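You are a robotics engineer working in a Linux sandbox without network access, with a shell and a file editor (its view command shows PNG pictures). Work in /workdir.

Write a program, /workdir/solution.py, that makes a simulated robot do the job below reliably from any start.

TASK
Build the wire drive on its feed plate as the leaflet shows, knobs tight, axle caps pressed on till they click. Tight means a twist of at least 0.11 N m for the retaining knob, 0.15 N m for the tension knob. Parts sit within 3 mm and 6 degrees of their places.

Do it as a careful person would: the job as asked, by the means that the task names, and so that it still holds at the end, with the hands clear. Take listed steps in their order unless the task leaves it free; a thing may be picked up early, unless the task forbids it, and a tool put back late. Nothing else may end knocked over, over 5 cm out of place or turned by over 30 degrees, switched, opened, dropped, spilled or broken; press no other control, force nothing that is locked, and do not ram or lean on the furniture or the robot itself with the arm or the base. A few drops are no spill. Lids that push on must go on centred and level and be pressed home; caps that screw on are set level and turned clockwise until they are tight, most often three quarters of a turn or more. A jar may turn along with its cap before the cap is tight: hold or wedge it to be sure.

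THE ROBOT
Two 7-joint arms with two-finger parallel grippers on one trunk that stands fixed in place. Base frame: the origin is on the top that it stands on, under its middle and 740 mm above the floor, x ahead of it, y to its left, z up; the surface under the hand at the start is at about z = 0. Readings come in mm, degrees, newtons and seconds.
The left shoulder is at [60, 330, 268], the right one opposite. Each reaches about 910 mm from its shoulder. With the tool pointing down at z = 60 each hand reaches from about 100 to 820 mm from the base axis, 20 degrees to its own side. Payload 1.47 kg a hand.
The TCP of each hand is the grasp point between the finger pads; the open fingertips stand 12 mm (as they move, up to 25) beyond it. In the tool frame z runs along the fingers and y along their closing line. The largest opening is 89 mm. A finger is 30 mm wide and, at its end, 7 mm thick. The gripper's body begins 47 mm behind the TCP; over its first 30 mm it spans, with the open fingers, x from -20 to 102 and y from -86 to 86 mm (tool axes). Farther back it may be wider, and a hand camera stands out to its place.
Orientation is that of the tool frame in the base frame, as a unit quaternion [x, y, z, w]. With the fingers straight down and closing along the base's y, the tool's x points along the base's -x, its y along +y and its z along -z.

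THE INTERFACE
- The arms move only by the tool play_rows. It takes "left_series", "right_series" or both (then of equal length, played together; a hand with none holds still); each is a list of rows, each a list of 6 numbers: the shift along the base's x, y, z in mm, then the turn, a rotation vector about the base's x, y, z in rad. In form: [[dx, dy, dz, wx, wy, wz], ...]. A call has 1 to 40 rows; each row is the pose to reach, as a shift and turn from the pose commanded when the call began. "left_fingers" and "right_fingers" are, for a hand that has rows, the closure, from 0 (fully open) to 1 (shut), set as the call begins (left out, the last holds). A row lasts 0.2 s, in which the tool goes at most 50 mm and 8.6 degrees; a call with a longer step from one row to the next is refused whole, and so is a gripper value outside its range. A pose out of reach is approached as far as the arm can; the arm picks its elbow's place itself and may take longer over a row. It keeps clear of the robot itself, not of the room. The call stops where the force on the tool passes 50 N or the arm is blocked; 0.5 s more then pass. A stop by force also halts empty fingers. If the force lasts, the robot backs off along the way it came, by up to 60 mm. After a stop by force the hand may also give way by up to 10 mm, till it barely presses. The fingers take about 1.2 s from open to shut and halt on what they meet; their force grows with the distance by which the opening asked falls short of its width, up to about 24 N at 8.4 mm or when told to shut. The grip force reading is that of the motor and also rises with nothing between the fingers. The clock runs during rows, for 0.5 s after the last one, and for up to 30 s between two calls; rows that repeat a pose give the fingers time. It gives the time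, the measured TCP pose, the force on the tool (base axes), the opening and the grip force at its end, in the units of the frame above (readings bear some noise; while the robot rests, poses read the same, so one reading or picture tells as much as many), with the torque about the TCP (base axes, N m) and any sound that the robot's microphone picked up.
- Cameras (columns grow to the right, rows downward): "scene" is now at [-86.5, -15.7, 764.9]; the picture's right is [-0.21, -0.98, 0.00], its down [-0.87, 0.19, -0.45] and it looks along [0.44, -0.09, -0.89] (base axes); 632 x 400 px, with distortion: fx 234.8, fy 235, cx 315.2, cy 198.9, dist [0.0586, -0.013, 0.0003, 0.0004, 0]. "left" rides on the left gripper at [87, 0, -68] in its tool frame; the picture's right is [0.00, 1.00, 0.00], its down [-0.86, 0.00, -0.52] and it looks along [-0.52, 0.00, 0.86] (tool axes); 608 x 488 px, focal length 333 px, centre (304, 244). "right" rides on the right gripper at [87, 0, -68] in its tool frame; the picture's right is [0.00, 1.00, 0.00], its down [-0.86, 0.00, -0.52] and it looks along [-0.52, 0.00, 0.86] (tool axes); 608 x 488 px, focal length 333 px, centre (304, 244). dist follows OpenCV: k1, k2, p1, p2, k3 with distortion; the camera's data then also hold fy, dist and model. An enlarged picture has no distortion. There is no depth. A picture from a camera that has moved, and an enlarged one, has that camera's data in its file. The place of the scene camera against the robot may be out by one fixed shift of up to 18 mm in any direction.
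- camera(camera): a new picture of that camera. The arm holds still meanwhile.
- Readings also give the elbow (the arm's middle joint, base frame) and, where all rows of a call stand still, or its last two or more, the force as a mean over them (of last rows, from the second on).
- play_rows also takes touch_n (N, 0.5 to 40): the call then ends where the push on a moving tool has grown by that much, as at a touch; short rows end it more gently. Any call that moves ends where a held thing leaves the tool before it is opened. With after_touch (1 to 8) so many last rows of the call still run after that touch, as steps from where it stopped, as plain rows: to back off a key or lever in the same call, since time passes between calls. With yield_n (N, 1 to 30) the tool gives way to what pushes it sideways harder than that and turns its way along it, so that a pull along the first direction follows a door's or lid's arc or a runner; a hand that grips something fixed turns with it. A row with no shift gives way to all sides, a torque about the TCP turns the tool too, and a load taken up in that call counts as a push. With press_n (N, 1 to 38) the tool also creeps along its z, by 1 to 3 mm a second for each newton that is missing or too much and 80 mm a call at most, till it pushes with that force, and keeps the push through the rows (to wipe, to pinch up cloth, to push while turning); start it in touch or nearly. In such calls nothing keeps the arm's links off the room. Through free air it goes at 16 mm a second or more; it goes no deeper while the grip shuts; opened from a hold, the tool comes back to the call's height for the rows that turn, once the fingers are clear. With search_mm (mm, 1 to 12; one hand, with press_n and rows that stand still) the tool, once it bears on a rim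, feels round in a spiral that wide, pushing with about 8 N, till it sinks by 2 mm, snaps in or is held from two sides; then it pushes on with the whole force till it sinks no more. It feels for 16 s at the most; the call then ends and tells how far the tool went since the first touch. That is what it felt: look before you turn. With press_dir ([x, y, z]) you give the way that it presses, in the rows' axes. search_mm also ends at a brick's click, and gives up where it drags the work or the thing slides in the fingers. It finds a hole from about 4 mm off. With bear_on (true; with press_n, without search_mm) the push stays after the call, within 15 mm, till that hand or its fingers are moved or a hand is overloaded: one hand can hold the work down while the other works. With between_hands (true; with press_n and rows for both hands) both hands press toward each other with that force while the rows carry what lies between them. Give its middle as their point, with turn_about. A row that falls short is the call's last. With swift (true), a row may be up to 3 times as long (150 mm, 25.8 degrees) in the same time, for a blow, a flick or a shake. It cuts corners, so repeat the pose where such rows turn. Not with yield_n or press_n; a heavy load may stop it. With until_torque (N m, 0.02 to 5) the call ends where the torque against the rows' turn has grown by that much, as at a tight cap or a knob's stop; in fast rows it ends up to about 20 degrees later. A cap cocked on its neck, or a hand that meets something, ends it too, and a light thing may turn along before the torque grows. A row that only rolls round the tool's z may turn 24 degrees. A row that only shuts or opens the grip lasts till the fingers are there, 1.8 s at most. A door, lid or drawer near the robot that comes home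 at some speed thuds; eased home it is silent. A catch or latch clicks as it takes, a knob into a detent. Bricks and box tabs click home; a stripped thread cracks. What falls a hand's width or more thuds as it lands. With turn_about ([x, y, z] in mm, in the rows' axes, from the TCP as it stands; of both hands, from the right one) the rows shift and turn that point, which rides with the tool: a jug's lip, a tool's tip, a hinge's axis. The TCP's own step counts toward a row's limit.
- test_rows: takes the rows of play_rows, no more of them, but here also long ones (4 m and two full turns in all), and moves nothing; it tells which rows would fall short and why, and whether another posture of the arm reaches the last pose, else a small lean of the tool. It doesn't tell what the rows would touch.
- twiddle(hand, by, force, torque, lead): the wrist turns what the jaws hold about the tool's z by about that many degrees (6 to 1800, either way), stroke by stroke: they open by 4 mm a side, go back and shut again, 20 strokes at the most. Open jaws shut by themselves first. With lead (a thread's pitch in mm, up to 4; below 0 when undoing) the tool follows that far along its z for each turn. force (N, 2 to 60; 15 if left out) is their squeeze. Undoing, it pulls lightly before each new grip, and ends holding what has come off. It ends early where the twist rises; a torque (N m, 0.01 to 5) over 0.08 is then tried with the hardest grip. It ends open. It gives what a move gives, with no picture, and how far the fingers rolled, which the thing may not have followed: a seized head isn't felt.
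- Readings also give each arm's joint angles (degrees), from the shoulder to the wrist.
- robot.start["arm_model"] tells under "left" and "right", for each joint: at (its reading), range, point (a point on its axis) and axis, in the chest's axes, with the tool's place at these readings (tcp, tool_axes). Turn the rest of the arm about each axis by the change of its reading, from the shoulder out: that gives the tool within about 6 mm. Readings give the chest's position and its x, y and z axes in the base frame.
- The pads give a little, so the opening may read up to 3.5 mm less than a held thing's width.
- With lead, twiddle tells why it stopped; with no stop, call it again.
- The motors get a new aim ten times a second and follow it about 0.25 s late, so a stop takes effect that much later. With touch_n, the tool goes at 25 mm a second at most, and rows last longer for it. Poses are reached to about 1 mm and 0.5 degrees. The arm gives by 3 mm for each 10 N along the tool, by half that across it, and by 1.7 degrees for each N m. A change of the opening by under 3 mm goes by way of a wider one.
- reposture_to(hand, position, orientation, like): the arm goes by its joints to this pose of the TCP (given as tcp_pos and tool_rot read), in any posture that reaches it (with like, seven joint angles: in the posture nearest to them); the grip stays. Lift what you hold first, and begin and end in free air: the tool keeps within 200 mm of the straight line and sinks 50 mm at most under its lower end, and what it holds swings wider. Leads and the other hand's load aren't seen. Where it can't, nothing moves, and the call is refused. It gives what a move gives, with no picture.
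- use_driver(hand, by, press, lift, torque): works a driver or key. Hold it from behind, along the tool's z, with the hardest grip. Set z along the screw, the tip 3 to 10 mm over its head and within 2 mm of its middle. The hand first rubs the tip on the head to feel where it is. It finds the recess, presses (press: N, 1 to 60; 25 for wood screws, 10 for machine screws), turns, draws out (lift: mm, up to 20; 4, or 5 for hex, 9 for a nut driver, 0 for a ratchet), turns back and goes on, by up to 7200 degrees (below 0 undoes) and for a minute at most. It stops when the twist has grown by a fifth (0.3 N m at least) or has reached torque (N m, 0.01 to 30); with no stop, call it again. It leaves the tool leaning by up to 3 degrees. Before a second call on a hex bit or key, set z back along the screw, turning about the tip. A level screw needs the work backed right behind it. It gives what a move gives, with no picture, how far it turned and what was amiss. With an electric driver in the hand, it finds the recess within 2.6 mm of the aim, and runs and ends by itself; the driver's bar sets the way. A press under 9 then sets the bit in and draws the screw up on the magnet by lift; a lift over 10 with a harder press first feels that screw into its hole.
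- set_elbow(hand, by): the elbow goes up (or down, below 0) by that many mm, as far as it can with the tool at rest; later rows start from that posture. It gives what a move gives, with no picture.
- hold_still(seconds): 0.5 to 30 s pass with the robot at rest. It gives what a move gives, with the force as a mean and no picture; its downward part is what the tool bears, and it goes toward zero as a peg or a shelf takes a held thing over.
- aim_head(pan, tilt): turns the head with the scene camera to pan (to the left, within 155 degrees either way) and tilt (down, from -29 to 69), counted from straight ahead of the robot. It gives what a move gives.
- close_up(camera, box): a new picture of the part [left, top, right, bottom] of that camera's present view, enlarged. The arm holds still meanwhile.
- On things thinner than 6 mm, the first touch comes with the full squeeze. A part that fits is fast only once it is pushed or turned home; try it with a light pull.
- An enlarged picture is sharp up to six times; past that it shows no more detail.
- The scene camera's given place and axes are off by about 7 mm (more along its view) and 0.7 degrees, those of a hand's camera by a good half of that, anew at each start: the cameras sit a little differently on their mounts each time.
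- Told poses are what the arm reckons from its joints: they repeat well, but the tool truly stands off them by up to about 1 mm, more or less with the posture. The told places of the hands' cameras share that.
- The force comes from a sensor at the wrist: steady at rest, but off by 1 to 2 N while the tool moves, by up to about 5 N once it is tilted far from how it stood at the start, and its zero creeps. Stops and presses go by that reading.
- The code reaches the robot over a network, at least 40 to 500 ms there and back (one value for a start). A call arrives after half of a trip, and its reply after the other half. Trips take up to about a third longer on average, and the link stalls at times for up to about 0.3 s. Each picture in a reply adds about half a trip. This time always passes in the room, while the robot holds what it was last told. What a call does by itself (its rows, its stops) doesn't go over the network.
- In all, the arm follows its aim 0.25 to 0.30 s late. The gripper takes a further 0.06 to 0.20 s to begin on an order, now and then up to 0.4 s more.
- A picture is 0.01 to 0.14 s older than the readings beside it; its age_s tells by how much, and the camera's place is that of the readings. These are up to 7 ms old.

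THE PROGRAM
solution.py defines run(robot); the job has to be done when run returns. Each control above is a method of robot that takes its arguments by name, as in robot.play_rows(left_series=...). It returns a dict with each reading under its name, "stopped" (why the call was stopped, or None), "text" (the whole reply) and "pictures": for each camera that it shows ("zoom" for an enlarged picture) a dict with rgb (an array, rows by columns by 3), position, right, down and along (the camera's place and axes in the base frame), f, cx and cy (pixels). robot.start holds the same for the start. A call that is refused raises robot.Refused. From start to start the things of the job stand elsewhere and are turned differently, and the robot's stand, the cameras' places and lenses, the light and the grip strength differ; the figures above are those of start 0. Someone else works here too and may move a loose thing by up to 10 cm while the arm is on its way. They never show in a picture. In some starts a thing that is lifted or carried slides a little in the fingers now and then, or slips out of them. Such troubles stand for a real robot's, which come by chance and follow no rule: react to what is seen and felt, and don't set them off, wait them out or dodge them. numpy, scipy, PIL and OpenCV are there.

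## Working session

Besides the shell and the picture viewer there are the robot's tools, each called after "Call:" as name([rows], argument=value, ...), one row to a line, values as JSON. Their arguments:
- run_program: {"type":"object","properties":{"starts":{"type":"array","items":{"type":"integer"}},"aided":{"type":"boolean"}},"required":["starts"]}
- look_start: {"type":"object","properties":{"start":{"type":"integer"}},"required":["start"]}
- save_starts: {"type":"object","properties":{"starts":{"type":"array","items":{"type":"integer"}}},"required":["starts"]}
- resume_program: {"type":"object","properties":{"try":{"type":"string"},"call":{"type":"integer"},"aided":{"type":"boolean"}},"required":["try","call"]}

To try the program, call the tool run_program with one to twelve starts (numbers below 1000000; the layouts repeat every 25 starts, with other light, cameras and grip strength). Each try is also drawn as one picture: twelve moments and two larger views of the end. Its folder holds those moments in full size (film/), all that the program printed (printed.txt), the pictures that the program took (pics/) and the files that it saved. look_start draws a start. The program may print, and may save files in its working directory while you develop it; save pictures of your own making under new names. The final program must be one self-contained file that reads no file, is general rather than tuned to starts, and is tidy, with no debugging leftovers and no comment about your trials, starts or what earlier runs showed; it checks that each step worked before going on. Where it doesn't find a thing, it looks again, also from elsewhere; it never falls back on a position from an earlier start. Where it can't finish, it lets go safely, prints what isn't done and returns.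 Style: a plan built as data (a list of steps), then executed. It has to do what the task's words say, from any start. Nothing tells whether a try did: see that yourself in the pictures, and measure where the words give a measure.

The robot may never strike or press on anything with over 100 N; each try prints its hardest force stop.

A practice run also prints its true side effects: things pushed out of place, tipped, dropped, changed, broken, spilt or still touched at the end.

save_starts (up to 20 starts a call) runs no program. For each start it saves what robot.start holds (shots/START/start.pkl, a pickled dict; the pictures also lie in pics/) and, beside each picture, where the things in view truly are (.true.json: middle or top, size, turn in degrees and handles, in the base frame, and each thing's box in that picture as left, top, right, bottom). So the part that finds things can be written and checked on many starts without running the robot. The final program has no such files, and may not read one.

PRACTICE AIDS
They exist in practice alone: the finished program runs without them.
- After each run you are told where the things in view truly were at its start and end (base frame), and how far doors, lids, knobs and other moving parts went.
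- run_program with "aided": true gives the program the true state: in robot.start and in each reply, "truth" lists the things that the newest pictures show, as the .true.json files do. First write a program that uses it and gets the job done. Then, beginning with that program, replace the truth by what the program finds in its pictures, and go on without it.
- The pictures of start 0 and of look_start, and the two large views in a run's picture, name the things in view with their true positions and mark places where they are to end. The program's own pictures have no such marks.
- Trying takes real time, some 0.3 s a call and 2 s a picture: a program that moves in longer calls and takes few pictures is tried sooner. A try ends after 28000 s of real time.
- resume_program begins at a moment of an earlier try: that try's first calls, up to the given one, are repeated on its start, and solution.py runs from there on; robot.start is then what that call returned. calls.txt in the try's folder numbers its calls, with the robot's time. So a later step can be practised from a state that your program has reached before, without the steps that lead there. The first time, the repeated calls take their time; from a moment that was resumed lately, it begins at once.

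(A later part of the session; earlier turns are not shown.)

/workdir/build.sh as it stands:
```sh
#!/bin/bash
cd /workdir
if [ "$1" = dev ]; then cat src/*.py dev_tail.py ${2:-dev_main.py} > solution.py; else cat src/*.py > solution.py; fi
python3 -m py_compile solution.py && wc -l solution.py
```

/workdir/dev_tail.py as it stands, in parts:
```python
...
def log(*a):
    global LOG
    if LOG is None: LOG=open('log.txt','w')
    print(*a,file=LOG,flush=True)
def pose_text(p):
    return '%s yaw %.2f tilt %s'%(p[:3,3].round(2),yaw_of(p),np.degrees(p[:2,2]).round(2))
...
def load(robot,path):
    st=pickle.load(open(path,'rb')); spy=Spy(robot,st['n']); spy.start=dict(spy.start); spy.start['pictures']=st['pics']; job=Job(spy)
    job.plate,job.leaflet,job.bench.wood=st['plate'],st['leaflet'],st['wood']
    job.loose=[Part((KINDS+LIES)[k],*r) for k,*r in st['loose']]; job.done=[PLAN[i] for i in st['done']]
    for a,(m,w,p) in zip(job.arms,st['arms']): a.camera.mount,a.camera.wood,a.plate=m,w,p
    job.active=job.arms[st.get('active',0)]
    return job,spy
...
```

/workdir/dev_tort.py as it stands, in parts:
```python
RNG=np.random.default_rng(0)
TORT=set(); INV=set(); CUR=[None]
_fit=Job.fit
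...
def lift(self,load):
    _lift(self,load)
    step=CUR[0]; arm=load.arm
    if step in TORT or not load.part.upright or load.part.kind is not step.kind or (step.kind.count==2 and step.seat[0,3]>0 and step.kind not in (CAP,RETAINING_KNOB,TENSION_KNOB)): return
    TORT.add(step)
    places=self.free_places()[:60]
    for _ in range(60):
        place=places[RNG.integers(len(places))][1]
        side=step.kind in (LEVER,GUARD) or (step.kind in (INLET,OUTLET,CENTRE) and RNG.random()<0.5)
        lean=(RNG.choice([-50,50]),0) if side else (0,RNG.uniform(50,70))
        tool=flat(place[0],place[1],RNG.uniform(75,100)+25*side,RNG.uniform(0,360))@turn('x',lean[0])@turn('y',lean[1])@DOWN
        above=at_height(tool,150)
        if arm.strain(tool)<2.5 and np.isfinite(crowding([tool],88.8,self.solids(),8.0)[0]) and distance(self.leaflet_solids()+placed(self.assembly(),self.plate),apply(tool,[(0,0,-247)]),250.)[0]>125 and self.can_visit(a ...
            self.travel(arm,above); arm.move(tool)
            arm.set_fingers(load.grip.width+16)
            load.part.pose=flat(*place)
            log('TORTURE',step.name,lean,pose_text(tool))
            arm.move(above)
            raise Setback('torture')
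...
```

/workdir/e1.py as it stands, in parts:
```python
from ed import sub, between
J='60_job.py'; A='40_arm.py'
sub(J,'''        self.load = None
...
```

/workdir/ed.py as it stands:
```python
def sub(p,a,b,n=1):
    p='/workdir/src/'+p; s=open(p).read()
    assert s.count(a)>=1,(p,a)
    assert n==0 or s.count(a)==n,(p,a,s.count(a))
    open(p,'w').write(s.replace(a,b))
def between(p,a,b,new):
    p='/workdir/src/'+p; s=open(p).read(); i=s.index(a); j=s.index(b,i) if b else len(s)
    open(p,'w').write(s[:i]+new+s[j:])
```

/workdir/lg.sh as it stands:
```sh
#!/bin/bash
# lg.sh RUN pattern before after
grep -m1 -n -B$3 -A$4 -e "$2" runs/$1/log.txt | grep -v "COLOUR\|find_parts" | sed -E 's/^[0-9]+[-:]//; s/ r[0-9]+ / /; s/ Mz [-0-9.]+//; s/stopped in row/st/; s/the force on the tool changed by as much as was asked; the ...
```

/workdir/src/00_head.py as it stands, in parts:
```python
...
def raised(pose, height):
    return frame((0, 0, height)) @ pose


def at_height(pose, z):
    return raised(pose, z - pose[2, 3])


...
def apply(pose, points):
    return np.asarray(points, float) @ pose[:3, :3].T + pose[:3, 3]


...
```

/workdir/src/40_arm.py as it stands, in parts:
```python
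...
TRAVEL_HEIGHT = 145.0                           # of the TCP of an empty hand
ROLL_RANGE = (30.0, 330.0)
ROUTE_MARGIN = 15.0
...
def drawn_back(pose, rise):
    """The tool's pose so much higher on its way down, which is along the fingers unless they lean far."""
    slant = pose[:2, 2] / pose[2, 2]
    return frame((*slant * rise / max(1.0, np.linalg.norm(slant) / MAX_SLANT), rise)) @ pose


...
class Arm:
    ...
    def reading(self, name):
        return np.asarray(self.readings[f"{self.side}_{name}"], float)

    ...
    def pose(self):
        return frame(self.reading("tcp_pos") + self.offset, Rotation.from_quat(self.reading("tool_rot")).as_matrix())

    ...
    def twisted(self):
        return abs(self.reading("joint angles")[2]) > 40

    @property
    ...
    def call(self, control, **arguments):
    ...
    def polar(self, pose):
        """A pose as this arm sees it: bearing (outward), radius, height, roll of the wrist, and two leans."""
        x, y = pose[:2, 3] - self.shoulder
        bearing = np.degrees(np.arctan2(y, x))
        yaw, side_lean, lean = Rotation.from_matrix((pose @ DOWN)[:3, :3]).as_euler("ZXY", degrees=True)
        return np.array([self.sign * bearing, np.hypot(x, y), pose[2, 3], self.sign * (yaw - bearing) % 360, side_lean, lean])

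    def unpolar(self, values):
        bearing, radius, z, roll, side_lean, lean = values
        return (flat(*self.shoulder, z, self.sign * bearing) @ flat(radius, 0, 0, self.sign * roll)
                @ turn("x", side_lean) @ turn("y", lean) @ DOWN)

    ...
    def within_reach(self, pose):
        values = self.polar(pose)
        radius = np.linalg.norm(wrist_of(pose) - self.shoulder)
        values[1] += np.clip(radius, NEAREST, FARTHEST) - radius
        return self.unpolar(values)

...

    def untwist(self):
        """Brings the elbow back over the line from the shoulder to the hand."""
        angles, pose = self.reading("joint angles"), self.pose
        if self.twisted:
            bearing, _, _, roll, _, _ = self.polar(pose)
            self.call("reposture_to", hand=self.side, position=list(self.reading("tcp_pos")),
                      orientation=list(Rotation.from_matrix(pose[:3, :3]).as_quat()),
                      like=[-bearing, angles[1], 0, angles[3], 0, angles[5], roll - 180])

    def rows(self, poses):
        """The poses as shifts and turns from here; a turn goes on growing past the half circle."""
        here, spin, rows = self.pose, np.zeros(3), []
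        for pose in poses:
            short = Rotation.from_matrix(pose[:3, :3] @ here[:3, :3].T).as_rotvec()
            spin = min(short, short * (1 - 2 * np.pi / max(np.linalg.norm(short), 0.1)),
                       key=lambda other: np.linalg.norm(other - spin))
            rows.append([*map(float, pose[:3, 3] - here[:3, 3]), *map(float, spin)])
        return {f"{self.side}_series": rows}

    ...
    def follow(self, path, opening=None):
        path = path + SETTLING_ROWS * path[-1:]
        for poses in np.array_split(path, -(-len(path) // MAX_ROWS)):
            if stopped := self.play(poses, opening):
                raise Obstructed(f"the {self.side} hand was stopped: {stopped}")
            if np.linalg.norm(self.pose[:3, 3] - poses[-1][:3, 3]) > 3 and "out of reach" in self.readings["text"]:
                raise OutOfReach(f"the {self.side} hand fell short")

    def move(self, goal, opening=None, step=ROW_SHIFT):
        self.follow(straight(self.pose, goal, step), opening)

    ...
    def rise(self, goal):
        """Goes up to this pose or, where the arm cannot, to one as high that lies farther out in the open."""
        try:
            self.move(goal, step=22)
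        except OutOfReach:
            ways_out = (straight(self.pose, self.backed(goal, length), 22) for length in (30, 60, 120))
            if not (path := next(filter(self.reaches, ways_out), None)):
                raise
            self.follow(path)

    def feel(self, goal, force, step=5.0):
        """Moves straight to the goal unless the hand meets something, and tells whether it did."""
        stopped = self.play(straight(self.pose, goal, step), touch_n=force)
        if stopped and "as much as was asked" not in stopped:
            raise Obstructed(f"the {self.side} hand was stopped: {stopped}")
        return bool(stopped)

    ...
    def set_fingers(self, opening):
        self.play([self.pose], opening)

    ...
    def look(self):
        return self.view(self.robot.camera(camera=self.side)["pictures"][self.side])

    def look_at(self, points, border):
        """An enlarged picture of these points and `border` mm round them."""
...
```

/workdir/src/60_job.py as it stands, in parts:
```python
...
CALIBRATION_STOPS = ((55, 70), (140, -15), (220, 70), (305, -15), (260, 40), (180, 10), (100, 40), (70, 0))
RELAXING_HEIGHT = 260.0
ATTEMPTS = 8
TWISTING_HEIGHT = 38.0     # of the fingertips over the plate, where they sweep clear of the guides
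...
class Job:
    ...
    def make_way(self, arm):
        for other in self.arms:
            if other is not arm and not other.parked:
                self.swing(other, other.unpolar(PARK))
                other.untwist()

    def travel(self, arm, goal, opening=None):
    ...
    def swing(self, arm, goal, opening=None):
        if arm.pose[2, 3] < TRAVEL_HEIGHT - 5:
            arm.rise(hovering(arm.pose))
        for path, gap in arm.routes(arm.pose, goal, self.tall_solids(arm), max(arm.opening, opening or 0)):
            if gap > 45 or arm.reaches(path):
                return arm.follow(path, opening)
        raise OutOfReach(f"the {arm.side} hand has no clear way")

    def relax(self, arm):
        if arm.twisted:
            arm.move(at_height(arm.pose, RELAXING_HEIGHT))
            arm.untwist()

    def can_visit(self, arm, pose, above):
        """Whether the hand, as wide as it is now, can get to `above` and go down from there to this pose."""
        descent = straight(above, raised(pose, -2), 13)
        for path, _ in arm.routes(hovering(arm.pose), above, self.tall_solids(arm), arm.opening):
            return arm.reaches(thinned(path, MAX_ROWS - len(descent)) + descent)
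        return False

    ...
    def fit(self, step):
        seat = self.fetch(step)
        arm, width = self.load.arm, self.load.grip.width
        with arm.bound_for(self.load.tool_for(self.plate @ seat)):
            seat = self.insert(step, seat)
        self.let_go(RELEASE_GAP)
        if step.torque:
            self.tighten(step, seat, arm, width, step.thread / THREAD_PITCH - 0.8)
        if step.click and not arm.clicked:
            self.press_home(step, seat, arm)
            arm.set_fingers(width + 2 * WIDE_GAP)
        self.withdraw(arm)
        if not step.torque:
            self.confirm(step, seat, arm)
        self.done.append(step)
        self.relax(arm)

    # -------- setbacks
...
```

Call:
run_program(starts=[2,7], aided=true)

```text
start 2: the program ran to its end; ended at 1090 s after 577 calls; force stops 0; side effects: none; picture: runs/042_start2/film.png
truly, at the start (base frame, mm): pressure lever middle [392.0, 362.0, 17.0], turned -83.0 degrees; carrier gear middle [189.0, 164.0, 5.0], turned -174.0 degrees; grooved drive roller middle [292.0, 393.0, 8.0], turned -40.0 degrees; smooth pressure roller middle [492.0, 27.0, 8.0], turned -52.0 degrees; pressure lever middle [170.0, -235.0, 17.0], turned -136.0 degrees; carrier gear middle [161.0, 36.0, 5.0], turned 43.0 degrees; grooved drive roller middle [365.0, -100.0, 8.0], turned 29.0 degrees; smooth pressure roller middle [400.0, 158.0, 8.0], turned 67.0 degrees; motor pinion middle [519.0, 145.0, 13.0], turned -19.0 degrees; inlet guide middle [427.0, -222.0, 18.0], turned 69.0 degrees; centre guide middle [274.0, -193.0, 18.0], turned 93.0 degrees; outlet guide middle [342.0, -36.0, 18.0], turned 62.0 degrees; gear guard middle [475.0, 281.0, 15.0], turned -160.0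 degrees; retaining knob middle [442.0, 467.0, 8.0], turned 66.0 degrees; tension knob middle [337.0, 319.0, 20.0], turned -23.0 degrees; axle cap middle [354.0, 246.0, 7.0], turned -38.0 degrees
truly, at the end (base frame, mm): pressure lever middle [341.0, 30.0, 67.0], turned -92.0 degrees; carrier gear middle [299.0, 122.0, 55.0], turned -92.0 degrees; grooved drive roller middle [292.0, 393.0, 8.0], turned -40.0 degrees; smooth pressure roller middle [492.0, 27.0, 8.0], turned -52.0 degrees; pressure lever middle [341.0, 151.0, 67.0], turned 90.0 degrees; carrier gear middle [300.0, 58.0, 55.0], turned -142.0 degrees; grooved drive roller middle [365.0, -100.0, 8.0], turned 29.0 degrees; smooth pressure roller middle [400.0, 158.0, 8.0], turned 67.0 degrees; motor pinion middle [212.0, -222.0, 14.0], turned 36.0 degrees; inlet guide middle [320.0, 158.0, 68.0], turned -90.0 degrees; centre guide middle [320.0, 90.0, 68.0], turned 90.0 degrees; outlet guide middle [320.0, 24.0, 68.0], turned -90.0 degrees; gear guard middle [475.0, 281.0, 15.0], turned -160.0 degrees; retaining knob middle [442.0, 467.0, 8.0], turned 66.0 degrees; tension knob middle [337.0, 319.0, 20.0], turned -23.0 degrees; axle cap middle [354.0, 246.0, 7.0], turned -38.0 degrees
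step 2: pressure lever on the wire-in side: torture
step 3: inlet guide on the wire-in side: torture
step 3: centre guide: torture
step 3: outlet guide on the torch side: torture
step 4: carrier gear on the wire-in side: torture
step 4: motor pinion: torture
step 4: motor pinion: the left hand fell short
step 4: motor pinion: the left hand fell short
step 4: motor pinion: the left hand fell short
step 4: motor pinion: the left hand fell short
step 4: motor pinion: the left hand fell short
step 4: motor pinion: the left hand fell short
step 4: motor pinion: the left hand fell short
Stopping: step 4: motor pinion failed 8 times
Not done: step 4: motor pinion; step 5: drive roller on the wire-in side; step 5: drive roller on the torch side; step 6: pressure roller on the wire-in side; step 6: pressure roller on the torch side; step 7: axle cap on the wire-in side; step 7: axle cap on the torch side; step 8: retaining knob on the wire-in side; step 8: retaining knob on the torch side; step 9: tension knob on the wire-in side; step 9: tension knob on the torch side; step 10: gear guard
real 1527 s

start 7: the program ran to its end; ended at 619 s after 302 calls; force stops 0; side effects: none; picture: runs/042_start7/film.png
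truly, at the start (base frame, mm): pressure lever middle [332.0, 382.0, 17.0], turned -86.0 degrees; carrier gear middle [332.0, 113.0, 5.0], turned -91.0 degrees; grooved drive roller middle [148.0, 104.0, 8.0], turned 126.0 degrees; smooth pressure roller middle [220.0, 129.0, 8.0], turned -23.0 degrees; pressure lever middle [400.0, -103.0, 17.0], turned 175.0 degrees; carrier gear middle [411.0, -402.0, 5.0], turned -36.0 degrees; grooved drive roller middle [312.0, -252.0, 8.0], turned 80.0 degrees; smooth pressure roller middle [268.0, -175.0, 8.0], turned -5.0 degrees; motor pinion middle [411.0, 98.0, 13.0], turned 67.0 degrees; inlet guide middle [400.0, -268.0, 18.0], turned 108.0 degrees; centre guide middle [55.0, -64.0, 18.0], turned 153.0 degrees; outlet guide middle [349.0, 43.0, 18.0], turned -78.0 degrees; gear guard middle [419.0, 191.0, 15.0], turned -110.0 degrees; retaining knob middle [376.0, 297.0, 8.0], turned -81.0 degrees; tension knob middle [234.0, 255.0, 20.0], turned -44.0 degrees; axle cap middle [97.0, 252.0, 7.0], turned -112.0 degrees
truly, at the end (base frame, mm): pressure lever middle [291.0, 51.0, 67.0], turned 90.0 degrees; carrier gear middle [332.0, 113.0, 5.0], turned -91.0 degrees; grooved drive roller middle [148.0, 104.0, 8.0], turned 126.0 degrees; smooth pressure roller middle [220.0, 129.0, 8.0], turned -23.0 degrees; pressure lever middle [291.0, -70.0, 67.0], turned -90.0 degrees; carrier gear middle [411.0, -402.0, 5.0], turned -36.0 degrees; grooved drive roller middle [312.0, -252.0, 8.0], turned 80.0 degrees; smooth pressure roller middle [268.0, -175.0, 8.0], turned -5.0 degrees; motor pinion middle [411.0, 98.0, 13.0], turned 67.0 degrees; inlet guide middle [270.0, 57.0, 68.0], turned -90.0 degrees; centre guide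 middle [396.0, -238.0, 6.0], turned -1.0 degrees; outlet guide middle [349.0, 43.0, 18.0], turned -78.0 degrees; gear guard middle [419.0, 191.0, 15.0], turned -110.0 degrees; retaining knob middle [376.0, 297.0, 8.0], turned -81.0 degrees; tension knob middle [234.0, 255.0, 20.0], turned -44.0 degrees; axle cap middle [97.0, 252.0, 7.0], turned -112.0 degrees
step 2: pressure lever on the wire-in side: torture
step 2: pressure lever on the torch side: the right hand was stopped: stopped in row 1 (right hand): the held thing left the tool; the commanded pose is now the measured one
step 3: inlet guide on the wire-in side: torture
step 3: centre guide: the left hand was stopped: stopped in row 29 (left hand): the held thing left the tool; the commanded pose is now the measured one
step 3: centre guide: the left hand fell short
step 3: centre guide: the left hand fell short
step 3: centre guide: the left hand fell short
step 3: centre guide: the left hand fell short
step 3: centre guide: the left hand fell short
step 3: centre guide: the left hand fell short
step 3: centre guide: the left hand fell short
Stopping: step 3: centre guide failed 8 times
Not done: step 3: centre guide; step 3: outlet guide on the torch side; step 4: carrier gear on the wire-in side; step 4: carrier gear on the torch side; step 4: motor pinion; step 5: drive roller on the wire-in side; step 5: drive roller on the torch side; step 6: pressure roller on the wire-in side; step 6: pressure roller on the torch side; step 7: axle cap on the wire-in side; step 7: axle cap on the torch side; step 8: retaining knob on the wire-in side; step 8: retaining knob on the torch side; step 9: tension knob on the wire-in side; step 9: tension knob on the torch side; step 10: gear guard
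real 829 s
```

```bash
cd /workdir; grep -h "TORTURE\|STAND\|IDENTIFY\|PRINT\|CHECK\|INVERT\|=====" runs/042_start2/log.txt | cut -c1-210 | head -60; J=1 ./lg.sh 042_start2 "fell short" 14 3 260
```

```text
===== step 2: pressure lever on the wire-in side
TORTURE step 2: pressure lever on the wire-in side (np.int64(50), 0) [260.   280.   115.56] yaw 50.20 tilt [-33.72  28.09]
PRINT step 2: pressure lever on the wire-in side: torture
   IDENTIFY pressure lever 1 [(90, 90, -164, 1338, np.float64(0.87)), (90, -90, 16, 840, np.float64(0.56)), (0, 0, -72, 559, np.float64(0.29)), (0, 0, 105, 461, np.float64(0.24))]
   IDENTIFY pressure lever 3 [(90, 90, -164, 3850, np.float64(0.77)), (90, 90, 16, 2869, np.float64(0.58)), (90, -90, 16, 2832, np.float64(0.57)), (90, -90, -164, 2826, np.float64(0.57))]
===== step 2: pressure lever on the torch side
STAND pressure lever 90 90 [261.87 276.18   0.  ] yaw -163.50 tilt [0. 0.] [] [262.64 273.59  10.  ]
   CHECK [ 0.5 -0.5] 0.0 0.77
   CHECK [ 0. -1.] 0.0 0.74
   IDENTIFY pressure lever 3 [(0, 0, 154, 4437, np.float64(0.74)), (0, 0, -26, 3486, np.float64(0.6)), (90, 90, -121, 2264, np.float64(0.43)), (90, 90, 59, 2241, np.float64(0.43))]
===== step 3: inlet guide on the wire-in side
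TORTURE step 3: inlet guide on the wire-in side (np.int64(50), 0) [480.   -80.   121.26] yaw -164.44 tilt [ 11.78 -42.28]
PRINT step 3: inlet guide on the wire-in side: torture
   IDENTIFY inlet guide 1 [(90, 90, -148, 983, np.float64(0.94)), (90, 0, 31, 781, np.float64(0.84)), (90, 0, -149, 781, np.float64(0.84)), (45, 180, 4, 763, np.float64(0.76))]
   IDENTIFY inlet guide 3 [(90, 90, -148, 2053, np.float64(0.82)), (90, 90, 33, 1548, np.float64(0.62)), (90, 0, 30, 1460, np.float64(0.63)), (90, 0, -150, 1460, np.float64(0.63))]
STAND inlet guide 90 90 [ 548.78 -261.37    0.  ] yaw -147.75 tilt [0. 0.] [] [ 553.04 -268.14    6.  ]
   CHECK [0.5 1. ] 0.0 0.95
   CHECK [0.  0.5] 0.0 0.97
   IDENTIFY inlet guide 3 [(90, 90, -90, 1887, np.float64(0.74)), (90, 90, 90, 1333, np.float64(0.52)), (90, 0, 94, 1144, np.float64(0.53)), (90, 0, -86, 1144, np.float64(0.53))]
STAND inlet guide 90 90 [ 380.77 -279.43    0.  ] yaw -90.00 tilt [0. 0.] [] [ 388.77 -279.43    6.  ]
   CHECK [-0.5  0.5] -1.5 0.87
   CHECK [-1.5  0. ] -1.5 0.8
   IDENTIFY inlet guide 3 [(0, 0, 1, 1719, np.float64(0.79)), (0, 0, 178, 1301, np.float64(0.59)), (45, 180, 3, 942, np.float64(0.44)), (45, 180, 180, 814, np.float64(0.38))]
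===== step 3: centre guide
TORTURE step 3: centre guide (np.int64(50), 0) [ 240.   -180.    104.05] yaw 153.59 tilt [-19.53 -39.31]
PRINT step 3: centre guide: torture
   IDENTIFY centre guide 3 [(90, 90, 67, 1891, np.float64(0.78)), (90, 90, -113, 1891, np.float64(0.78)), (72, 0.0, -117, 1221, np.float64(0.56)), (72, 0.0, 72, 1205, np.float64(0.56))]
STAND centre guide 90 90 [ 225.35 -200.72    0.  ] yaw 66.75 tilt [0. 0.] [] [ 225.35 -200.72    6.  ]
   CHECK [-1.   0.5] 0.0 0.88
   CHECK [-0.5  0. ] 0.0 0.87
   IDENTIFY centre guide 3 [(90, 90, 152, 1945, np.float64(0.81)), (90, 90, -29, 1945, np.float64(0.81)), (72, 0.0, 148, 1262, np.float64(0.58)), (72, 0.0, -30, 1244, np.float64(0.58))]
STAND centre guide 90 90 [ 202.34 -118.94    0.  ] yaw 151.50 tilt [0. 0.] [] [ 202.34 -118.94    6.  ]
   CHECK [-1.  0.] -1.5 0.83
   CHECK [ 0.5 -0.5] -1.5 0.7
   IDENTIFY centre guide 3 [(0, 0, 33, 1280, np.float64(0.63)), (72, 0.0, -136, 558, np.float64(0.28)), (72, 0.0, 42, 455, np.float64(0.21)), (90, 90, -3, 222, np.float64(0.09))]
===== step 3: outlet guide on the torch side
TORTURE step 3: outlet guide on the torch side (np.int64(-50), 0) [ 280.   -200.    105.91] yaw -51.35 tilt [-34.28 -27.41]
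PRINT step 3: outlet guide on the torch side: torture
   IDENTIFY outlet guide 3 [(90, 90, -157, 2101, np.float64(0.82)), (90, 90, 23, 1560, np.float64(0.61)), (90, 0, 19, 1403, np.float64(0.63)), (90, 0, -161, 1403, np.float64(0.63))]
STAND outlet guide 90 90 [ 231.03 -216.95    0.  ] yaw -156.75 tilt [0. 0.] [] [ 234.19 -224.3     6.  ]
   CHECK [2. 0.] 0.0 0.8
   CHECK [ 1.  -0.5] 0.0 0.77
   IDENTIFY outlet guide 3 [(0, 0, 32, 1739, np.float64(0.79)), (0, 0, -148, 1342, np.float64(0.61)), (45, 180, 36, 929, np.float64(0.43)), (45, 180, -150, 767, np.float64(0.35))]
===== step 4: carrier gear on the wire-in side
TORTURE step 4: carrier gear on the wire-in side (0, 61.98926276548015) [ 220.   -160.     84.83] yaw 93.33 tilt [  2.93 -50.5 ]
PRINT step 4: carrier gear on the wire-in side: torture
   IDENTIFY carrier gear 3 [(0, 0, 0, 3401, np.float64(0.89)), (90, 0.0, 98, 1032, np.float64(0.34)), (90, 0.0, -82, 1032, np.float64(0.34))]
===== step 4: carrier gear on the torch side
===== step 4: motor pinion
TORTURE step 4: motor pinion (0, 64.18373285561267) [ 200.   -180.     96.86] yaw 112.66 tilt [ 19.87 -47.6 ]
PRINT step 4: motor pinion: torture
   IDENTIFY motor pinion 1 [(116, 0.0, -75, 1008, np.float64(0.98)), (180, 0.0, 0, 905, np.float64(0.84)), (0, 0, 0, 863, np.float64(0.87)), (90, 0.0, -74, 693, np.float64(0.86))]
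   IDENTIFY motor pinion 1 [(116, 0.0, -75, 633, np.float64(0.88)), (90, 0.0, 30, 628, np.float64(0.62)), (0, 0, 0, 609, np.float64(0.61)), (116, 0.0, 134, 588, np.float64(0.64))]
STAND motor pinion 116 0.0 [ 212.43 -221.55    0.  ] yaw -75.00 tilt [0. 0.] [] [ 212.43 -221.55   17.02]
PRINT step 4: motor pinion: the left hand fell short
STAND motor pinion 116 0.0 [ 212.43 -221.55    0.  ] yaw -75.00 tilt [0. 0.] [] [ 212.43 -221.55   17.02]
PRINT step 4: motor pinion: the left hand fell short
STAND motor pinion 116 0.0 [ 212.43 -221.55    0.  ] yaw -75.00 tilt [0. 0.] [] [ 212.43 -221.55   17.02]
PRINT step 4: motor pinion: the left hand fell short
STAND motor pinion 116 0.0 [ 212.43 -221.55    0.  ] yaw -75.00 tilt [0. 0.] [] [ 212.43 -221.55   17.02]
#549 t1047  left 4 [-65.9  20.5   1.5] -> [-400.1, 452.6, 330.2] F [-0.2, -0.1, 0.1] J -172 37 17 49 169 -95 -174 w 88.3  
   TEXT left hand out of reach, approached as far as the arm can: row 2 (row 2: joint 6, 7 at its end (1 is at the shoulder); short by 24.0 mm and 0.0 degrees)
#550 test_rows left hand would fall short: (row 39: joint 6 at its end (1 is at the shoulder); short by 42.0 mm and 2.0 degrees; another posture of the arm reaches the last pose)
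#551 test_rows left hand would fall short: (row 2: joint 1, 7 at its end (1 is at the shoulder); short by 31.0 mm and 0.0 degrees; another posture of the arm reaches the last pose)
#552 t1053  left 26 [ 856.5  163.  -103.7] {'left': 0.0} -> [456.1, 614.5, 226.0] F [-0.6, 0.0, -0.2] J -64 44 55 70 145 -82 -131 w 88.3  
#553 t1059  left 25 [-185.7 -853.2  -75.2] {'left': 0.0} -> [294.4, -181.2, 150.5] F [-0.2, 0.1, 0.0] J 56 73 63 26 122 -94 -115 w 88.3  
   TEXT left hand out of reach, approached as far as the arm can: row 22 (row 22: joint 6 at its end (1 is at the shoulder); short by 22.0 mm and 0.0 degrees)
   IDENTIFY motor pinion 1 [(116, 0.0, -75, 633, np.float64(0.88)), (90, 0.0, 30, 628, np.float64(0.62)), (0, 0, 0, 609, np.float64(0.61)), (116, 0.0, 134, 588, np.float64(0.64))]
STAND motor pinion 116 0.0 [ 212.43 -221.55    0.  ] yaw -75.00  [] [ 212.43 -221.55   17.02]
#554 test_rows left hand would fall short: (row 30: joint 5, 6 at its end (1 is at the shoulder); short by 10.0 mm and 1.0 degrees; another posture of the arm reaches the last pose)
#555 test_rows left hand would fall short: row 40 (row 40: joint 6, 7 at its end (1 is at the shoulder); short by 24.0 mm and 0.0 degrees; another posture of the arm reaches the last po
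#556 t1066  left 25 [ 73.2 912.6  90.2] -> [367.7, 730.8, 241.0] F [-0.8, 0.3, -0.4] J -72 46 43 58 151 -86 -140 w 88.3  
#557 t1069  left 25 [-791.2 -272.    89.8] -> [-260.2, 714.5, 302.9] F [-0.6, -0.1, 0.1] J -132 44 7 41 175 -95 -171 w 88.3  
   TEXT left hand out of reach, approached as far as the arm can: row 16 (row 16: joint 5, 6 at its end (1 is at the shoulder); short by 10.0 mm and 1.0 degrees)
PRINT step 4: motor pinion: the left hand fell short
#558 t1070  left 1 [0. 0. 0.] {'left': 0.0} -> [-260.1, 714.8, 302.6] F [-0.4, 0.2, -0.2] J -132 44 7 41 175 -95 -170 w 88.3  
#559 t1071  left 3 [0. 0. 0.] -> [-260.1, 714.8, 302.6] F [-0.3, 0.1, -0.1] J -132 44 7 41 175 -95 -170 w 88.3  
STAND motor pinion 116 0.0 [ 212.43 -221.55    0.  ] yaw -75.00  [] [ 212.43 -221.55   17.02]
```

```bash
cd /workdir && grep -n "^#" runs/042_start2/log.txt | grep " J " | awk '{for(i=1;i<=NF;i++) if($i=="J"){ if ($(i+6)<10 && !done) {print NR": "$0; done=1} }}' | cut -c1-250; J=1 ./lg.sh 042_start2 "TORTURE step 4: motor" 8 22 230
```

```text
116: 308:#184 t375 r533  right 5 [ 10.3   6.3 -23.4] {} -> [558.6, -255.6, 45.3] F [1.6, 0.1, -0.4] Mz 0.05 J 6 18 6 134 66 8 -85 w 24.0  
#516 close_up left
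   measure 166 pick d [ 0.4  -0.21 -0.  ] dyaw -0.00  share 0.90 n 51
#517 t970  left 8 [ -0.2   0.1 118. ] -> [518.4, 145.0, 156.9] F [-0.3, -0.4, 0.0] J 34 9 -13 118 3 53 -38 w 17.6  
#518 test_rows ok
#519 test_rows ok
#520 t974  left 14 [-318.9 -325.9   -6.5] -> [200.0, -180.4, 149.7] F [-0.4, -0.8, -0.1] J 36 34 51 148 25 -64 -30 w 17.6  
#521 t976  left 4 [ -0.5  -0.5 -52.4] -> [199.3, -180.5, 97.0] F [0.0, -0.8, -0.2] J 41 46 44 145 20 -73 -32 w 17.6  
#522 t977  left 1 [0. 0. 0.] {'left': 0.62} -> [199.3, -180.5, 97.1] F [0.0, -0.8, -0.1] J 41 46 44 145 20 -73 -32 w 33.6  
TORTURE step 4: motor pinion (0, 64.18373285561267) [ 200.   -180.     96.86] yaw 112.66 tilt [ 19.87 -47.6 ]
#523 t979  left 4 [ 0.2 -0.4 53.3] -> [199.3, -181.2, 150.7] F [-0.1, -0.7, 0.0] J 37 34 51 148 26 -65 -30 w 33.6  
PRINT step 4: motor pinion: torture
#524 t980  left 1 [0. 0. 0.] {'left': 0.58} -> [199.3, -181.2, 150.6] F [-0.1, -0.8, 0.0] J 37 34 51 148 26 -65 -30 w 36.8  
#525 t981  left 3 [-1.2  2.9  4.8] -> [198.1, -178.8, 155.0] F [-0.1, -0.7, 0.0] J 35 33 52 149 27 -64 -31 w 36.8  
#526 t987  left 27 [175.6 912.7  92.9] -> [374.5, 734.2, 248.5] F [-0.4, -0.2, 0.0] J -95 16 56 101 151 -42 -151 w 36.8  
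#527 t993  left 26 [-798.  -275.7   81.9] -> [-395.9, 534.8, 322.3] F [-0.5, -0.2, -0.1] J -161 41 15 43 170 -94 -175 w 36.8  
   TEXT left hand out of reach, approached as far as the arm can: row 23 (row 23: joint 6, 7 at its end (1 is at the shoulder); short by 41.0 mm and 5.0 degrees)
#528 t994  left 4 [-27.6 -76.3   8.1] -> [-399.2, 524.1, 322.6] F [-0.1, -0.1, -0.1] J -162 42 15 41 169 -95 -175 w 36.8  
   TEXT left hand out of reach, approached as far as the arm can: row 1 (row 1: joint 6, 7 at its end (1 is at the shoulder); short by 29.0 mm and 4.0 degrees)
#529 t994  left 4 [-24.3 -65.6   7.8] -> [-402.6, 512.9, 322.8] F [0.2, -0.1, -0.6] J -164 41 15 43 170 -94 -175 w 36.8  
   TEXT left hand out of reach, approached as far as the arm can: row 1 (row 1: joint 6, 7 at its end (1 is at the shoulder); short by 24.0 mm and 3.0 degrees)
#530 t1001  left 26 [884.8 108.8 -49. ] {'left': 0.0} -> [482.5, 621.6, 273.9] F [-0.4, -0.2, 0.0] J -64 43 62 66 139 -82 -155 w 88.3  
#531 t1006  left 25 [-283.  -802.5  -43.5] {'left': 0.0} -> [198.5, -180.7, 229.9] F [-0.4, -0.4, -0.1] J 36 47 75 81 126 -73 -144 w 88.3  
#532 camera left
   IDENTIFY motor pinion 1 [(116, 0.0, -75, 1008, np.float64(0.98)), (180, 0.0, 0, 905, np.float64(0.84)), (0, 0, 0, 863, np.float64(0.87)), (90, 0.0, -74, 693, np.float64(0.86))]
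#533 t1013  left 27 [175.9 915.7  53.1] -> [374.2, 735.8, 283.6] F [-0.4, 0.2, 0.4] J -78 44 60 60 140 -86 -157 w 88.3  
#534 t1018  left 26 [-797.7 -277.    46.5] -> [-297.1, 679.6, 316.2] F [-0.4, -0.2, 0.0] J -141 42 15 42 170 -94 -175 w 88.3  
   TEXT left hand out of reach, approached as far as the arm can: row 18 (row 18: joint 6, 7 at its end (1 is at the shoulder); short by 11.0 mm and 1.0 degrees)
#535 t1019  left 8 [-126.4 -220.8   13.9] -> [-337.7, 630.1, 318.7] F [-0.4, -0.3, 0.0] J -148 42 14 42 170 -95 -176 w 88.3  
```

```bash
cd /workdir && J=1 ./lg.sh 042_start2 "STAND inlet guide" 0 32 200
```

```text
STAND inlet guide 90 90 [ 548.78 -261.37    0.  ] yaw -147.75  [] [ 553.04 -268.14    6.  ]
#178 t366  right 1 [0. 0. 0.] {'right': 0.73} -> [586.8, -305.5, 149.1] F [0.0, 0.3, -0.2] J 4 16 -1 111 0 54 55 w 24.0  
   choice right cost 6.8 grip 6.4 [ 564.77 -251.28   31.75] yaw -147.75 tilt [21.24 13.4 ]
#179 test_rows ok
#180 t370  right 17 [-69.1  24.7  -4.9] {'right': 0.73} -> [517.9, -280.7, 145.0] F [1.4, 0.3, -0.1] J 8 -5 -3 146 36 20 -59 w 24.0  
#181 camera right
   CHECK [0.5 1. ] 0.0 0.95
#182 t373  right 7 [ 30.7  19.4 -75.5] -> [548.1, -261.3, 68.5] F [1.5, 0.1, -0.2] J 9 12 2 138 58 10 -77 w 24.0  
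#183 close_up right
   CHECK [0.  0.5] 0.0 0.97
#184 t375  right 5 [ 10.3   6.3 -23.4] -> [558.6, -255.6, 45.3] F [1.6, 0.1, -0.4] J 6 18 6 134 66 8 -85 w 24.0  
#185 t376  right 4 [  5.6   4.2 -14.2] {'touch_n': 5} -> [564.2, -251.0, 31.2] F [1.3, 0.4, -0.2] J 5 22 8 132 69 6 -88 w 24.0  
#186 t377  right 1 [0. 0. 0.] {'right': 1.0} -> [564.3, -251.0, 31.4] F [1.3, 0.4, -0.2] J 5 21 8 132 69 6 -88 w 16.1  
#187 t380  right 8 [-49.1 -31.2 118. ] -> [515.1, -283.1, 149.2] F [1.5, 0.3, -0.5] J 7 -6 -2 146 34 20 -58 w 16.1  
#188 test_rows ok
#189 t383  right 10 [-135.6   22.2    0.2] -> [379.5, -260.5, 149.6] F [0.3, 0.6, -1.2] J 10 -21 -13 154 28 51 -110 w 16.1  
#190 t384  right 5 [  0.   -0.4 -68.2] -> [379.9, -260.5, 81.5] F [0.3, 0.4, -1.2] J 14 -10 -15 156 39 40 -122 w 16.1  
#191 t388  right 12 [  0.    0.  -58.1] {'touch_n': 4} -> [380.3, -260.1, 31.2] F [0.3, 0.4, 0.0] J 16 1 -14 155 52 34 -135 w 16.1 st 12 (right hand): TOUCH
#192 t388  right 1 [0. 0. 0.] {'right': 0.73} -> [379.2, -260.1, 31.1] F [0.2, 0.5, -0.9] J 16 1 -14 155 52 34 -135 w 24.0  
#193 t391  right 9 [  0.3 -61.  123.3] -> [379.9, -321.8, 154.1] F [0.1, 0.4, -1.0] J 5 -20 -19 151 23 56 -116 w 24.0  
#194 t394  right 11 [-29.3  89.3  -4.7] {'right': 0.0} -> [350.8, -232.0, 149.6] F [0.2, 0.1, -0.4] J 16 -26 3 156 2 51 -111 w 88.8  
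#195 close_up right
#196 t398  right 18 [ 96.4 -38.    0.2] {'right': 0.0} -> [446.9, -269.6, 149.5] F [0.1, 0.2, -0.2] J -5 -9 14 140 3 48 -2 w 88.8  
#197 close_up right
#198 t403  right 18 [-80.4 -65.5   0.1] {'right': 0.0} -> [366.6, -335.9, 150.1] F [0.3, 0.1, -0.2] J -24 -29 23 156 14 52 99 w 88.8  
#199 close_up right
   IDENTIFY inlet guide 3 [(90, 90, -90, 1887, np.float64(0.74)), (90, 90, 90, 1333, np.float64(0.52)), (90, 0, 94, 1144, np.float64(0.53)), (90, 0, -86, 1144, np.float64(0.53))]
STAND inlet guide 90 90 [ 380.77 -279.43    0.  ] yaw -90.00  [] [ 388.77 -279.43    6.  ]
#200 t407  right 1 [0. 0. 0.] {'right': 0.73} -> [366.5, -335.9, 150.0] F [0.2, 0.1, -0.3] J -24 -29 23 156 14 52 99 w 23.6  
   choice right cost 5.1 grip 4.7 [ 380.77 -260.79   31.9 ] yaw -90.00 tilt [ -0.   -28.65]
#201 test_rows ok
#202 t414  right 32 [ 13.4 140.3  -5.8] {'right': 0.73} -> [379.5, -194.8, 144.1] F [1.0, -0.3, 0.2] J 11 -3 26 136 -24 68 -40 w 23.6  
#203 camera right
```

```bash
cd /workdir && cat > dev_x.py <<'EOF'

def run(robot):
    job,spy=load(robot,'/workdir/runs/042_start2/state02.pkl')
    arm=job.arms[1]; ims=[]
    def snap():
        ims.append(arm.look_at(apply(arm.pose,[(0,0,10),(0,0,30)]),30).rgb)
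    arm.look(); snap()
    arm.feel(raised(arm.pose,-58),4); snap(); log(pose_text(arm.pose))
    arm.set_fingers(24); snap()
    arm.move(drawn_back(arm.pose,15),step=22); snap()
    cv2.imwrite('x.png',np.hstack([cv2.resize(i,(400,320)) for i in ims])[...,::-1])
EOF
./build.sh dev dev_x.py
```

```text
2104 solution.py
```

Call:
resume_program(try="042_start2", call=190)

```text
start 2: the program ran to its end; ended at 391 s after 8 calls; force stops 0; side effects: none; picture: runs/043_start2/film.png
truly, at the start (base frame, mm): pressure lever middle [392.0, 362.0, 17.0], turned -83.0 degrees; carrier gear middle [189.0, 164.0, 5.0], turned -174.0 degrees; grooved drive roller middle [292.0, 393.0, 8.0], turned -40.0 degrees; smooth pressure roller middle [492.0, 27.0, 8.0], turned -52.0 degrees; pressure lever middle [170.0, -235.0, 17.0], turned -136.0 degrees; carrier gear middle [161.0, 36.0, 5.0], turned 43.0 degrees; grooved drive roller middle [365.0, -100.0, 8.0], turned 29.0 degrees; smooth pressure roller middle [400.0, 158.0, 8.0], turned 67.0 degrees; motor pinion middle [519.0, 145.0, 13.0], turned -19.0 degrees; inlet guide middle [427.0, -222.0, 18.0], turned 69.0 degrees; centre guide middle [274.0, -193.0, 18.0], turned 93.0 degrees; outlet guide middle [342.0, -36.0, 18.0], turned 62.0 degrees; gear guard middle [475.0, 281.0, 15.0], turned -160.0 degrees; retaining knob middle [442.0, 467.0, 8.0], turned 66.0 degrees; tension knob middle [337.0, 319.0, 20.0], turned -23.0 degrees; axle cap middle [354.0, 246.0, 7.0], turned -38.0 degrees
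truly, at the end (base frame, mm): pressure lever middle [341.0, 30.0, 67.0], turned -89.0 degrees; carrier gear middle [189.0, 164.0, 5.0], turned -174.0 degrees; grooved drive roller middle [292.0, 393.0, 8.0], turned -40.0 degrees; smooth pressure roller middle [492.0, 27.0, 8.0], turned -52.0 degrees; pressure lever middle [341.0, 151.0, 67.0], turned 90.0 degrees; carrier gear middle [161.0, 36.0, 5.0], turned 43.0 degrees; grooved drive roller middle [365.0, -100.0, 8.0], turned 29.0 degrees; smooth pressure roller middle [400.0, 158.0, 8.0], turned 67.0 degrees; motor pinion middle [519.0, 145.0, 13.0], turned -19.0 degrees; inlet guide middle [387.0, -280.0, 6.0], turned 1.0 degrees; centre guide middle [274.0, -193.0, 18.0], turned 93.0 degrees; outlet guide middle [342.0, -36.0, 18.0], turned 62.0 degrees; gear guard middle [475.0, 281.0, 15.0], turned -160.0 degrees; retaining knob middle [442.0, 467.0, 8.0], turned 66.0 degrees; tension knob middle [337.0, 319.0, 20.0], turned -23.0 degrees; axle cap middle [354.0, 246.0, 7.0], turned -38.0 degrees
```

View /workdir/runs/043_start2/x.png

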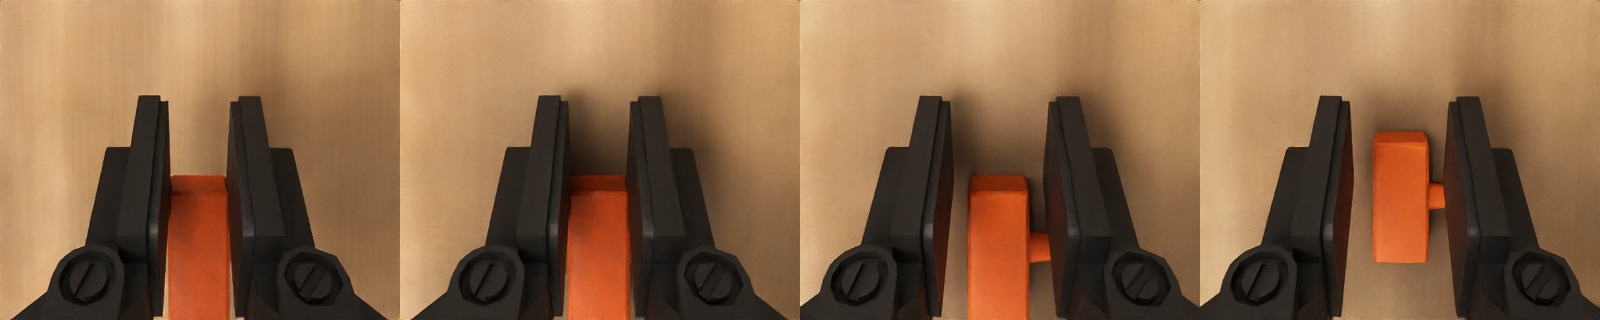

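```bash
cd /workdir && cut -c1-200 runs/043_start2/log.txt
```

```text
#149 camera right
#150 close_up right
#151 t388 r422  right 12 [  0.   0. -58.] {'touch_n': 4} -> [380.3, -260.6, 31.0] F [0.3, 0.3, 0.2] Mz 0.02 J 16 1 -14 155 52 34 -135 w 16.1 stopped in row 12 (right hand): the force on the tool chang
#152 close_up right
[ 380.79 -260.45   31.57] yaw -90.12 tilt [-0.12 25.25]
#153 t389 r426  right 1 [0. 0. 0.] {'right_fingers': 0.73} -> [380.1, -260.5, 30.9] F [0.2, 0.6, -1.0] Mz 0.02 J 16 1 -14 155 52 34 -135 w 24.0  
#154 close_up right
#155 t391 r431  right 3 [ 0.  -7.4 15. ] {} -> [379.3, -268.4, 45.2] F [0.1, 0.5, -1.0] Mz 0.03 J 15 -2 -16 156 47 36 -131 w 24.0  
#156 close_up right
```

```bash
cd /workdir && python3 - <<'EOF'
from ed import sub, between
J='60_job.py'; A='40_arm.py'
between(A,'''    def untwist(self):''','''    def rows(self, poses):''','''    def relax(self):
        """Stands the hand upright, high up, with the wrist unflipped and the elbow in line with shoulder and hand."""
        if self.pose[2, 3] < RELAXING_HEIGHT:
            with contextlib.suppress(OutOfReach):
                self.move(at_height(self.pose, RELAXING_HEIGHT))
        angles, (bearing, radius, z, roll, _, _) = self.reading("joint angles"), self.polar(self.pose)
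        roll = np.clip(roll, *ROLL_RANGE)
        goal = self.within_reach(self.unpolar((bearing, radius, z, roll, 0, 0)))
        self.call("reposture_to", hand=self.side, position=list(goal[:3, 3]),
                  orientation=list(Rotation.from_matrix(goal[:3, :3]).as_quat()),
                  like=[-bearing, angles[1], 0, angles[3], 0, abs(angles[5]), roll - 180])

''')
sub(A,'''        return abs(self.reading("joint angles")[2]) > 40
''','''        return abs(self.reading("joint angles")[2]) > 40 or self.flipped

    @property
    def flipped(self):
        """Whether the wrist has gone over to its other side, where it soon meets its stops."""
        angles = self.reading("joint angles")
        return angles[5] < 0 or abs(angles[4]) > 100
''')
sub(A,'''            self.follow(path)

    def feel''','''            self.follow(path)
        if self.flipped:
            self.relax()

    def feel''')
sub(A,'''ROLL_RANGE = ''','''RELAXING_HEIGHT = 260.0
ROLL_RANGE = ''')
sub(J,'''RELAXING_HEIGHT = 260.0
''','')
sub(J,'''                other.untwist()
''','''                if other.twisted:
                    other.relax()
''')
sub(J,'''        if arm.pose[2, 3] < TRAVEL_HEIGHT - 5:
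''','''        if arm.pose[2, 3] < TRAVEL_HEIGHT - 5 or arm.flipped:
''')
between(J,'''    def relax(self, arm):''','''    def can_visit''','')
sub(J,'''        self.relax(arm)
''','''        if arm.twisted:
            arm.relax()
''')
EOF
J=1 ./lg.sh 042_start7 "fell short" 32 3 200 | grep -v "measure\|test_rows ok"
```

```text
#267 t571  left 1 [0. 0. 0.] {'left': 0.96} -> [400.0, -139.8, 150.3] F [0.2, -0.9, -1.0] J 4 41 39 100 -136 -29 -10 w 4.0  
#268 t573  left 3 [0.2 3.2 5. ] -> [400.1, -136.7, 154.9] F [-0.1, -0.7, -1.5] J 3 40 39 100 -136 -29 -9 w 4.0  
#269 t576  left 13 [-220.3  133.8   75.4] {'left': 0.0} -> [179.9, -3.0, 231.3] F [-0.3, -0.2, -0.5] J 53 18 14 98 -175 -77 34 w 88.8  
#270 camera left
#271 t583  left 27 [132.4 683.3  52.5] -> [312.1, 680.3, 282.8] F [-0.7, 0.3, -1.4] J -23 25 -52 85 -153 -79 91 w 88.8  
#272 t588  left 26 [-734.6 -220.7   47.6] -> [-358.7, 580.6, 324.8] F [-0.3, -0.8, -1.4] J -146 39 -8 46 -175 -94 168 w 88.8  
   TEXT left hand out of reach, approached as far as the arm can: row 21 (row 21: joint 5, 6 at its end (1 is at the shoulder); short by 19.0 mm and 3.0 degrees)
#273 t589  left 6 [ -63.8 -121.     5.6] -> [-364.5, 569.4, 325.4] F [-0.4, -0.9, -0.7] J -147 39 -9 46 -174 -94 168 w 88.8  
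   TEXT left hand out of reach, approached as far as the arm can: row 1 (row 1: joint 5, 6 at its end (1 is at the shoulder); short by 20.0 mm and 4.0 degrees)
#274 t590  left 6 [ -58.  -109.8    5. ] -> [-370.3, 559.1, 326.7] F [-0.6, -0.1, -0.7] J -148 39 -10 45 -173 -95 169 w 88.8  
   TEXT left hand out of reach, approached as far as the arm can: row 1 (row 1: joint 5, 6 at its end (1 is at the shoulder); short by 19.0 mm and 4.0 degrees)
#275 test_rows left hand would fall short: (row 39: the arm is stretched; short by 28.0 mm and 0.0 degrees; another posture of the arm reaches the last pose)
#276 test_rows left hand would fall short: (row 39: the arm is stretched; short by 27.0 mm and 0.0 degrees; another posture of the arm reaches the last pose)
#277 test_rows left hand would fall short: (row 17: joint 6, 7 at its end (1 is at the shoulder); short by 11.0 mm and 0.0 degrees; another posture of the arm reaches the last pose)
#278 test_rows left hand would fall short: (row 21: joint 6, 7 at its end (1 is at the shoulder); short by 59.0 mm and 3.0 degrees; another posture of the arm reaches the last pose)
#279 t592  left 5 [-52.2 -99.5   3.7] -> [-381.7, 537.2, 326.2] F [-0.6, -1.3, -1.0] J -150 39 -12 45 -172 -95 170 w 88.8  
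   TEXT left hand out of reach, approached as far as the arm can: row 1 (row 1: joint 5, 6 at its end (1 is at the shoulder); short by 13.0 mm and 2.0 degrees)
#280 t592  left 5 [-40.8 -77.6   4.2] -> [-385.9, 528.4, 326.9] F [-0.2, -0.3, -1.1] J -151 40 -13 44 -172 -95 170 w 88.8  
   TEXT left hand out of reach, approached as far as the arm can: row 1 (row 1: joint 5, 6 at its end (1 is at the shoulder); short by 19.0 mm and 4.0 degrees)
#281 t595  left 1 [0. 0. 0.] {'left': 0.77} -> [-385.8, 528.5, 326.9] F [0.1, -0.7, -1.0] J -151 40 -13 44 -172 -95 170 w 19.6  
   choice left cost 1.5 grip 0.0 [ 371.18 -224.13   42.22] yaw 85.00  [269.84  -9.81  92.22] yaw 89.93 
#282 t596  left 5 [-36.7 -68.9   3.5] -> [-388.8, 520.3, 328.4] F [-0.1, -0.1, -0.9] J -152 39 -13 45 -171 -95 171 w 19.6  
   TEXT left hand out of reach, approached as far as the arm can: row 1 (row 1: joint 5, 6, 7 at its end (1 is at the shoulder); short by 17.0 mm and 3.0 degrees)
PRINT step 3: centre guide: the left hand fell short
#283 t597  left 1 [0. 0. 0.] {'left': 0.74} -> [-388.9, 520.1, 328.3] F [-0.6, -0.6, -0.9] J -152 39 -13 45 -171 -95 171 w 22.4  
#284 t598  left 3 [0. 0. 0.] -> [-388.9, 520.1, 328.4] F [-0.4, -0.4, -1.0] J -152 39 -13 45 -171 -95 171 w 22.4  
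#285 t599  left 4 [-33.6 -60.5   2. ] -> [-393.2, 511.4, 327.5] F [-0.2, -0.5, -1.3] J -156 39 -8 44 -175 -95 173 w 22.4  
```

```bash
cd /workdir && sed -i 's/    if step in TORT or not load.part.upright/    if step.kind in SKIP or step in TORT or not load.part.upright/; s/^TORT=set();/SKIP=(LEVER,INLET,CENTRE,OUTLET,GEAR); TORT=set();/' dev_tort.py && ./build.sh dev dev_tort.py
```

```text
2149 solution.py
```

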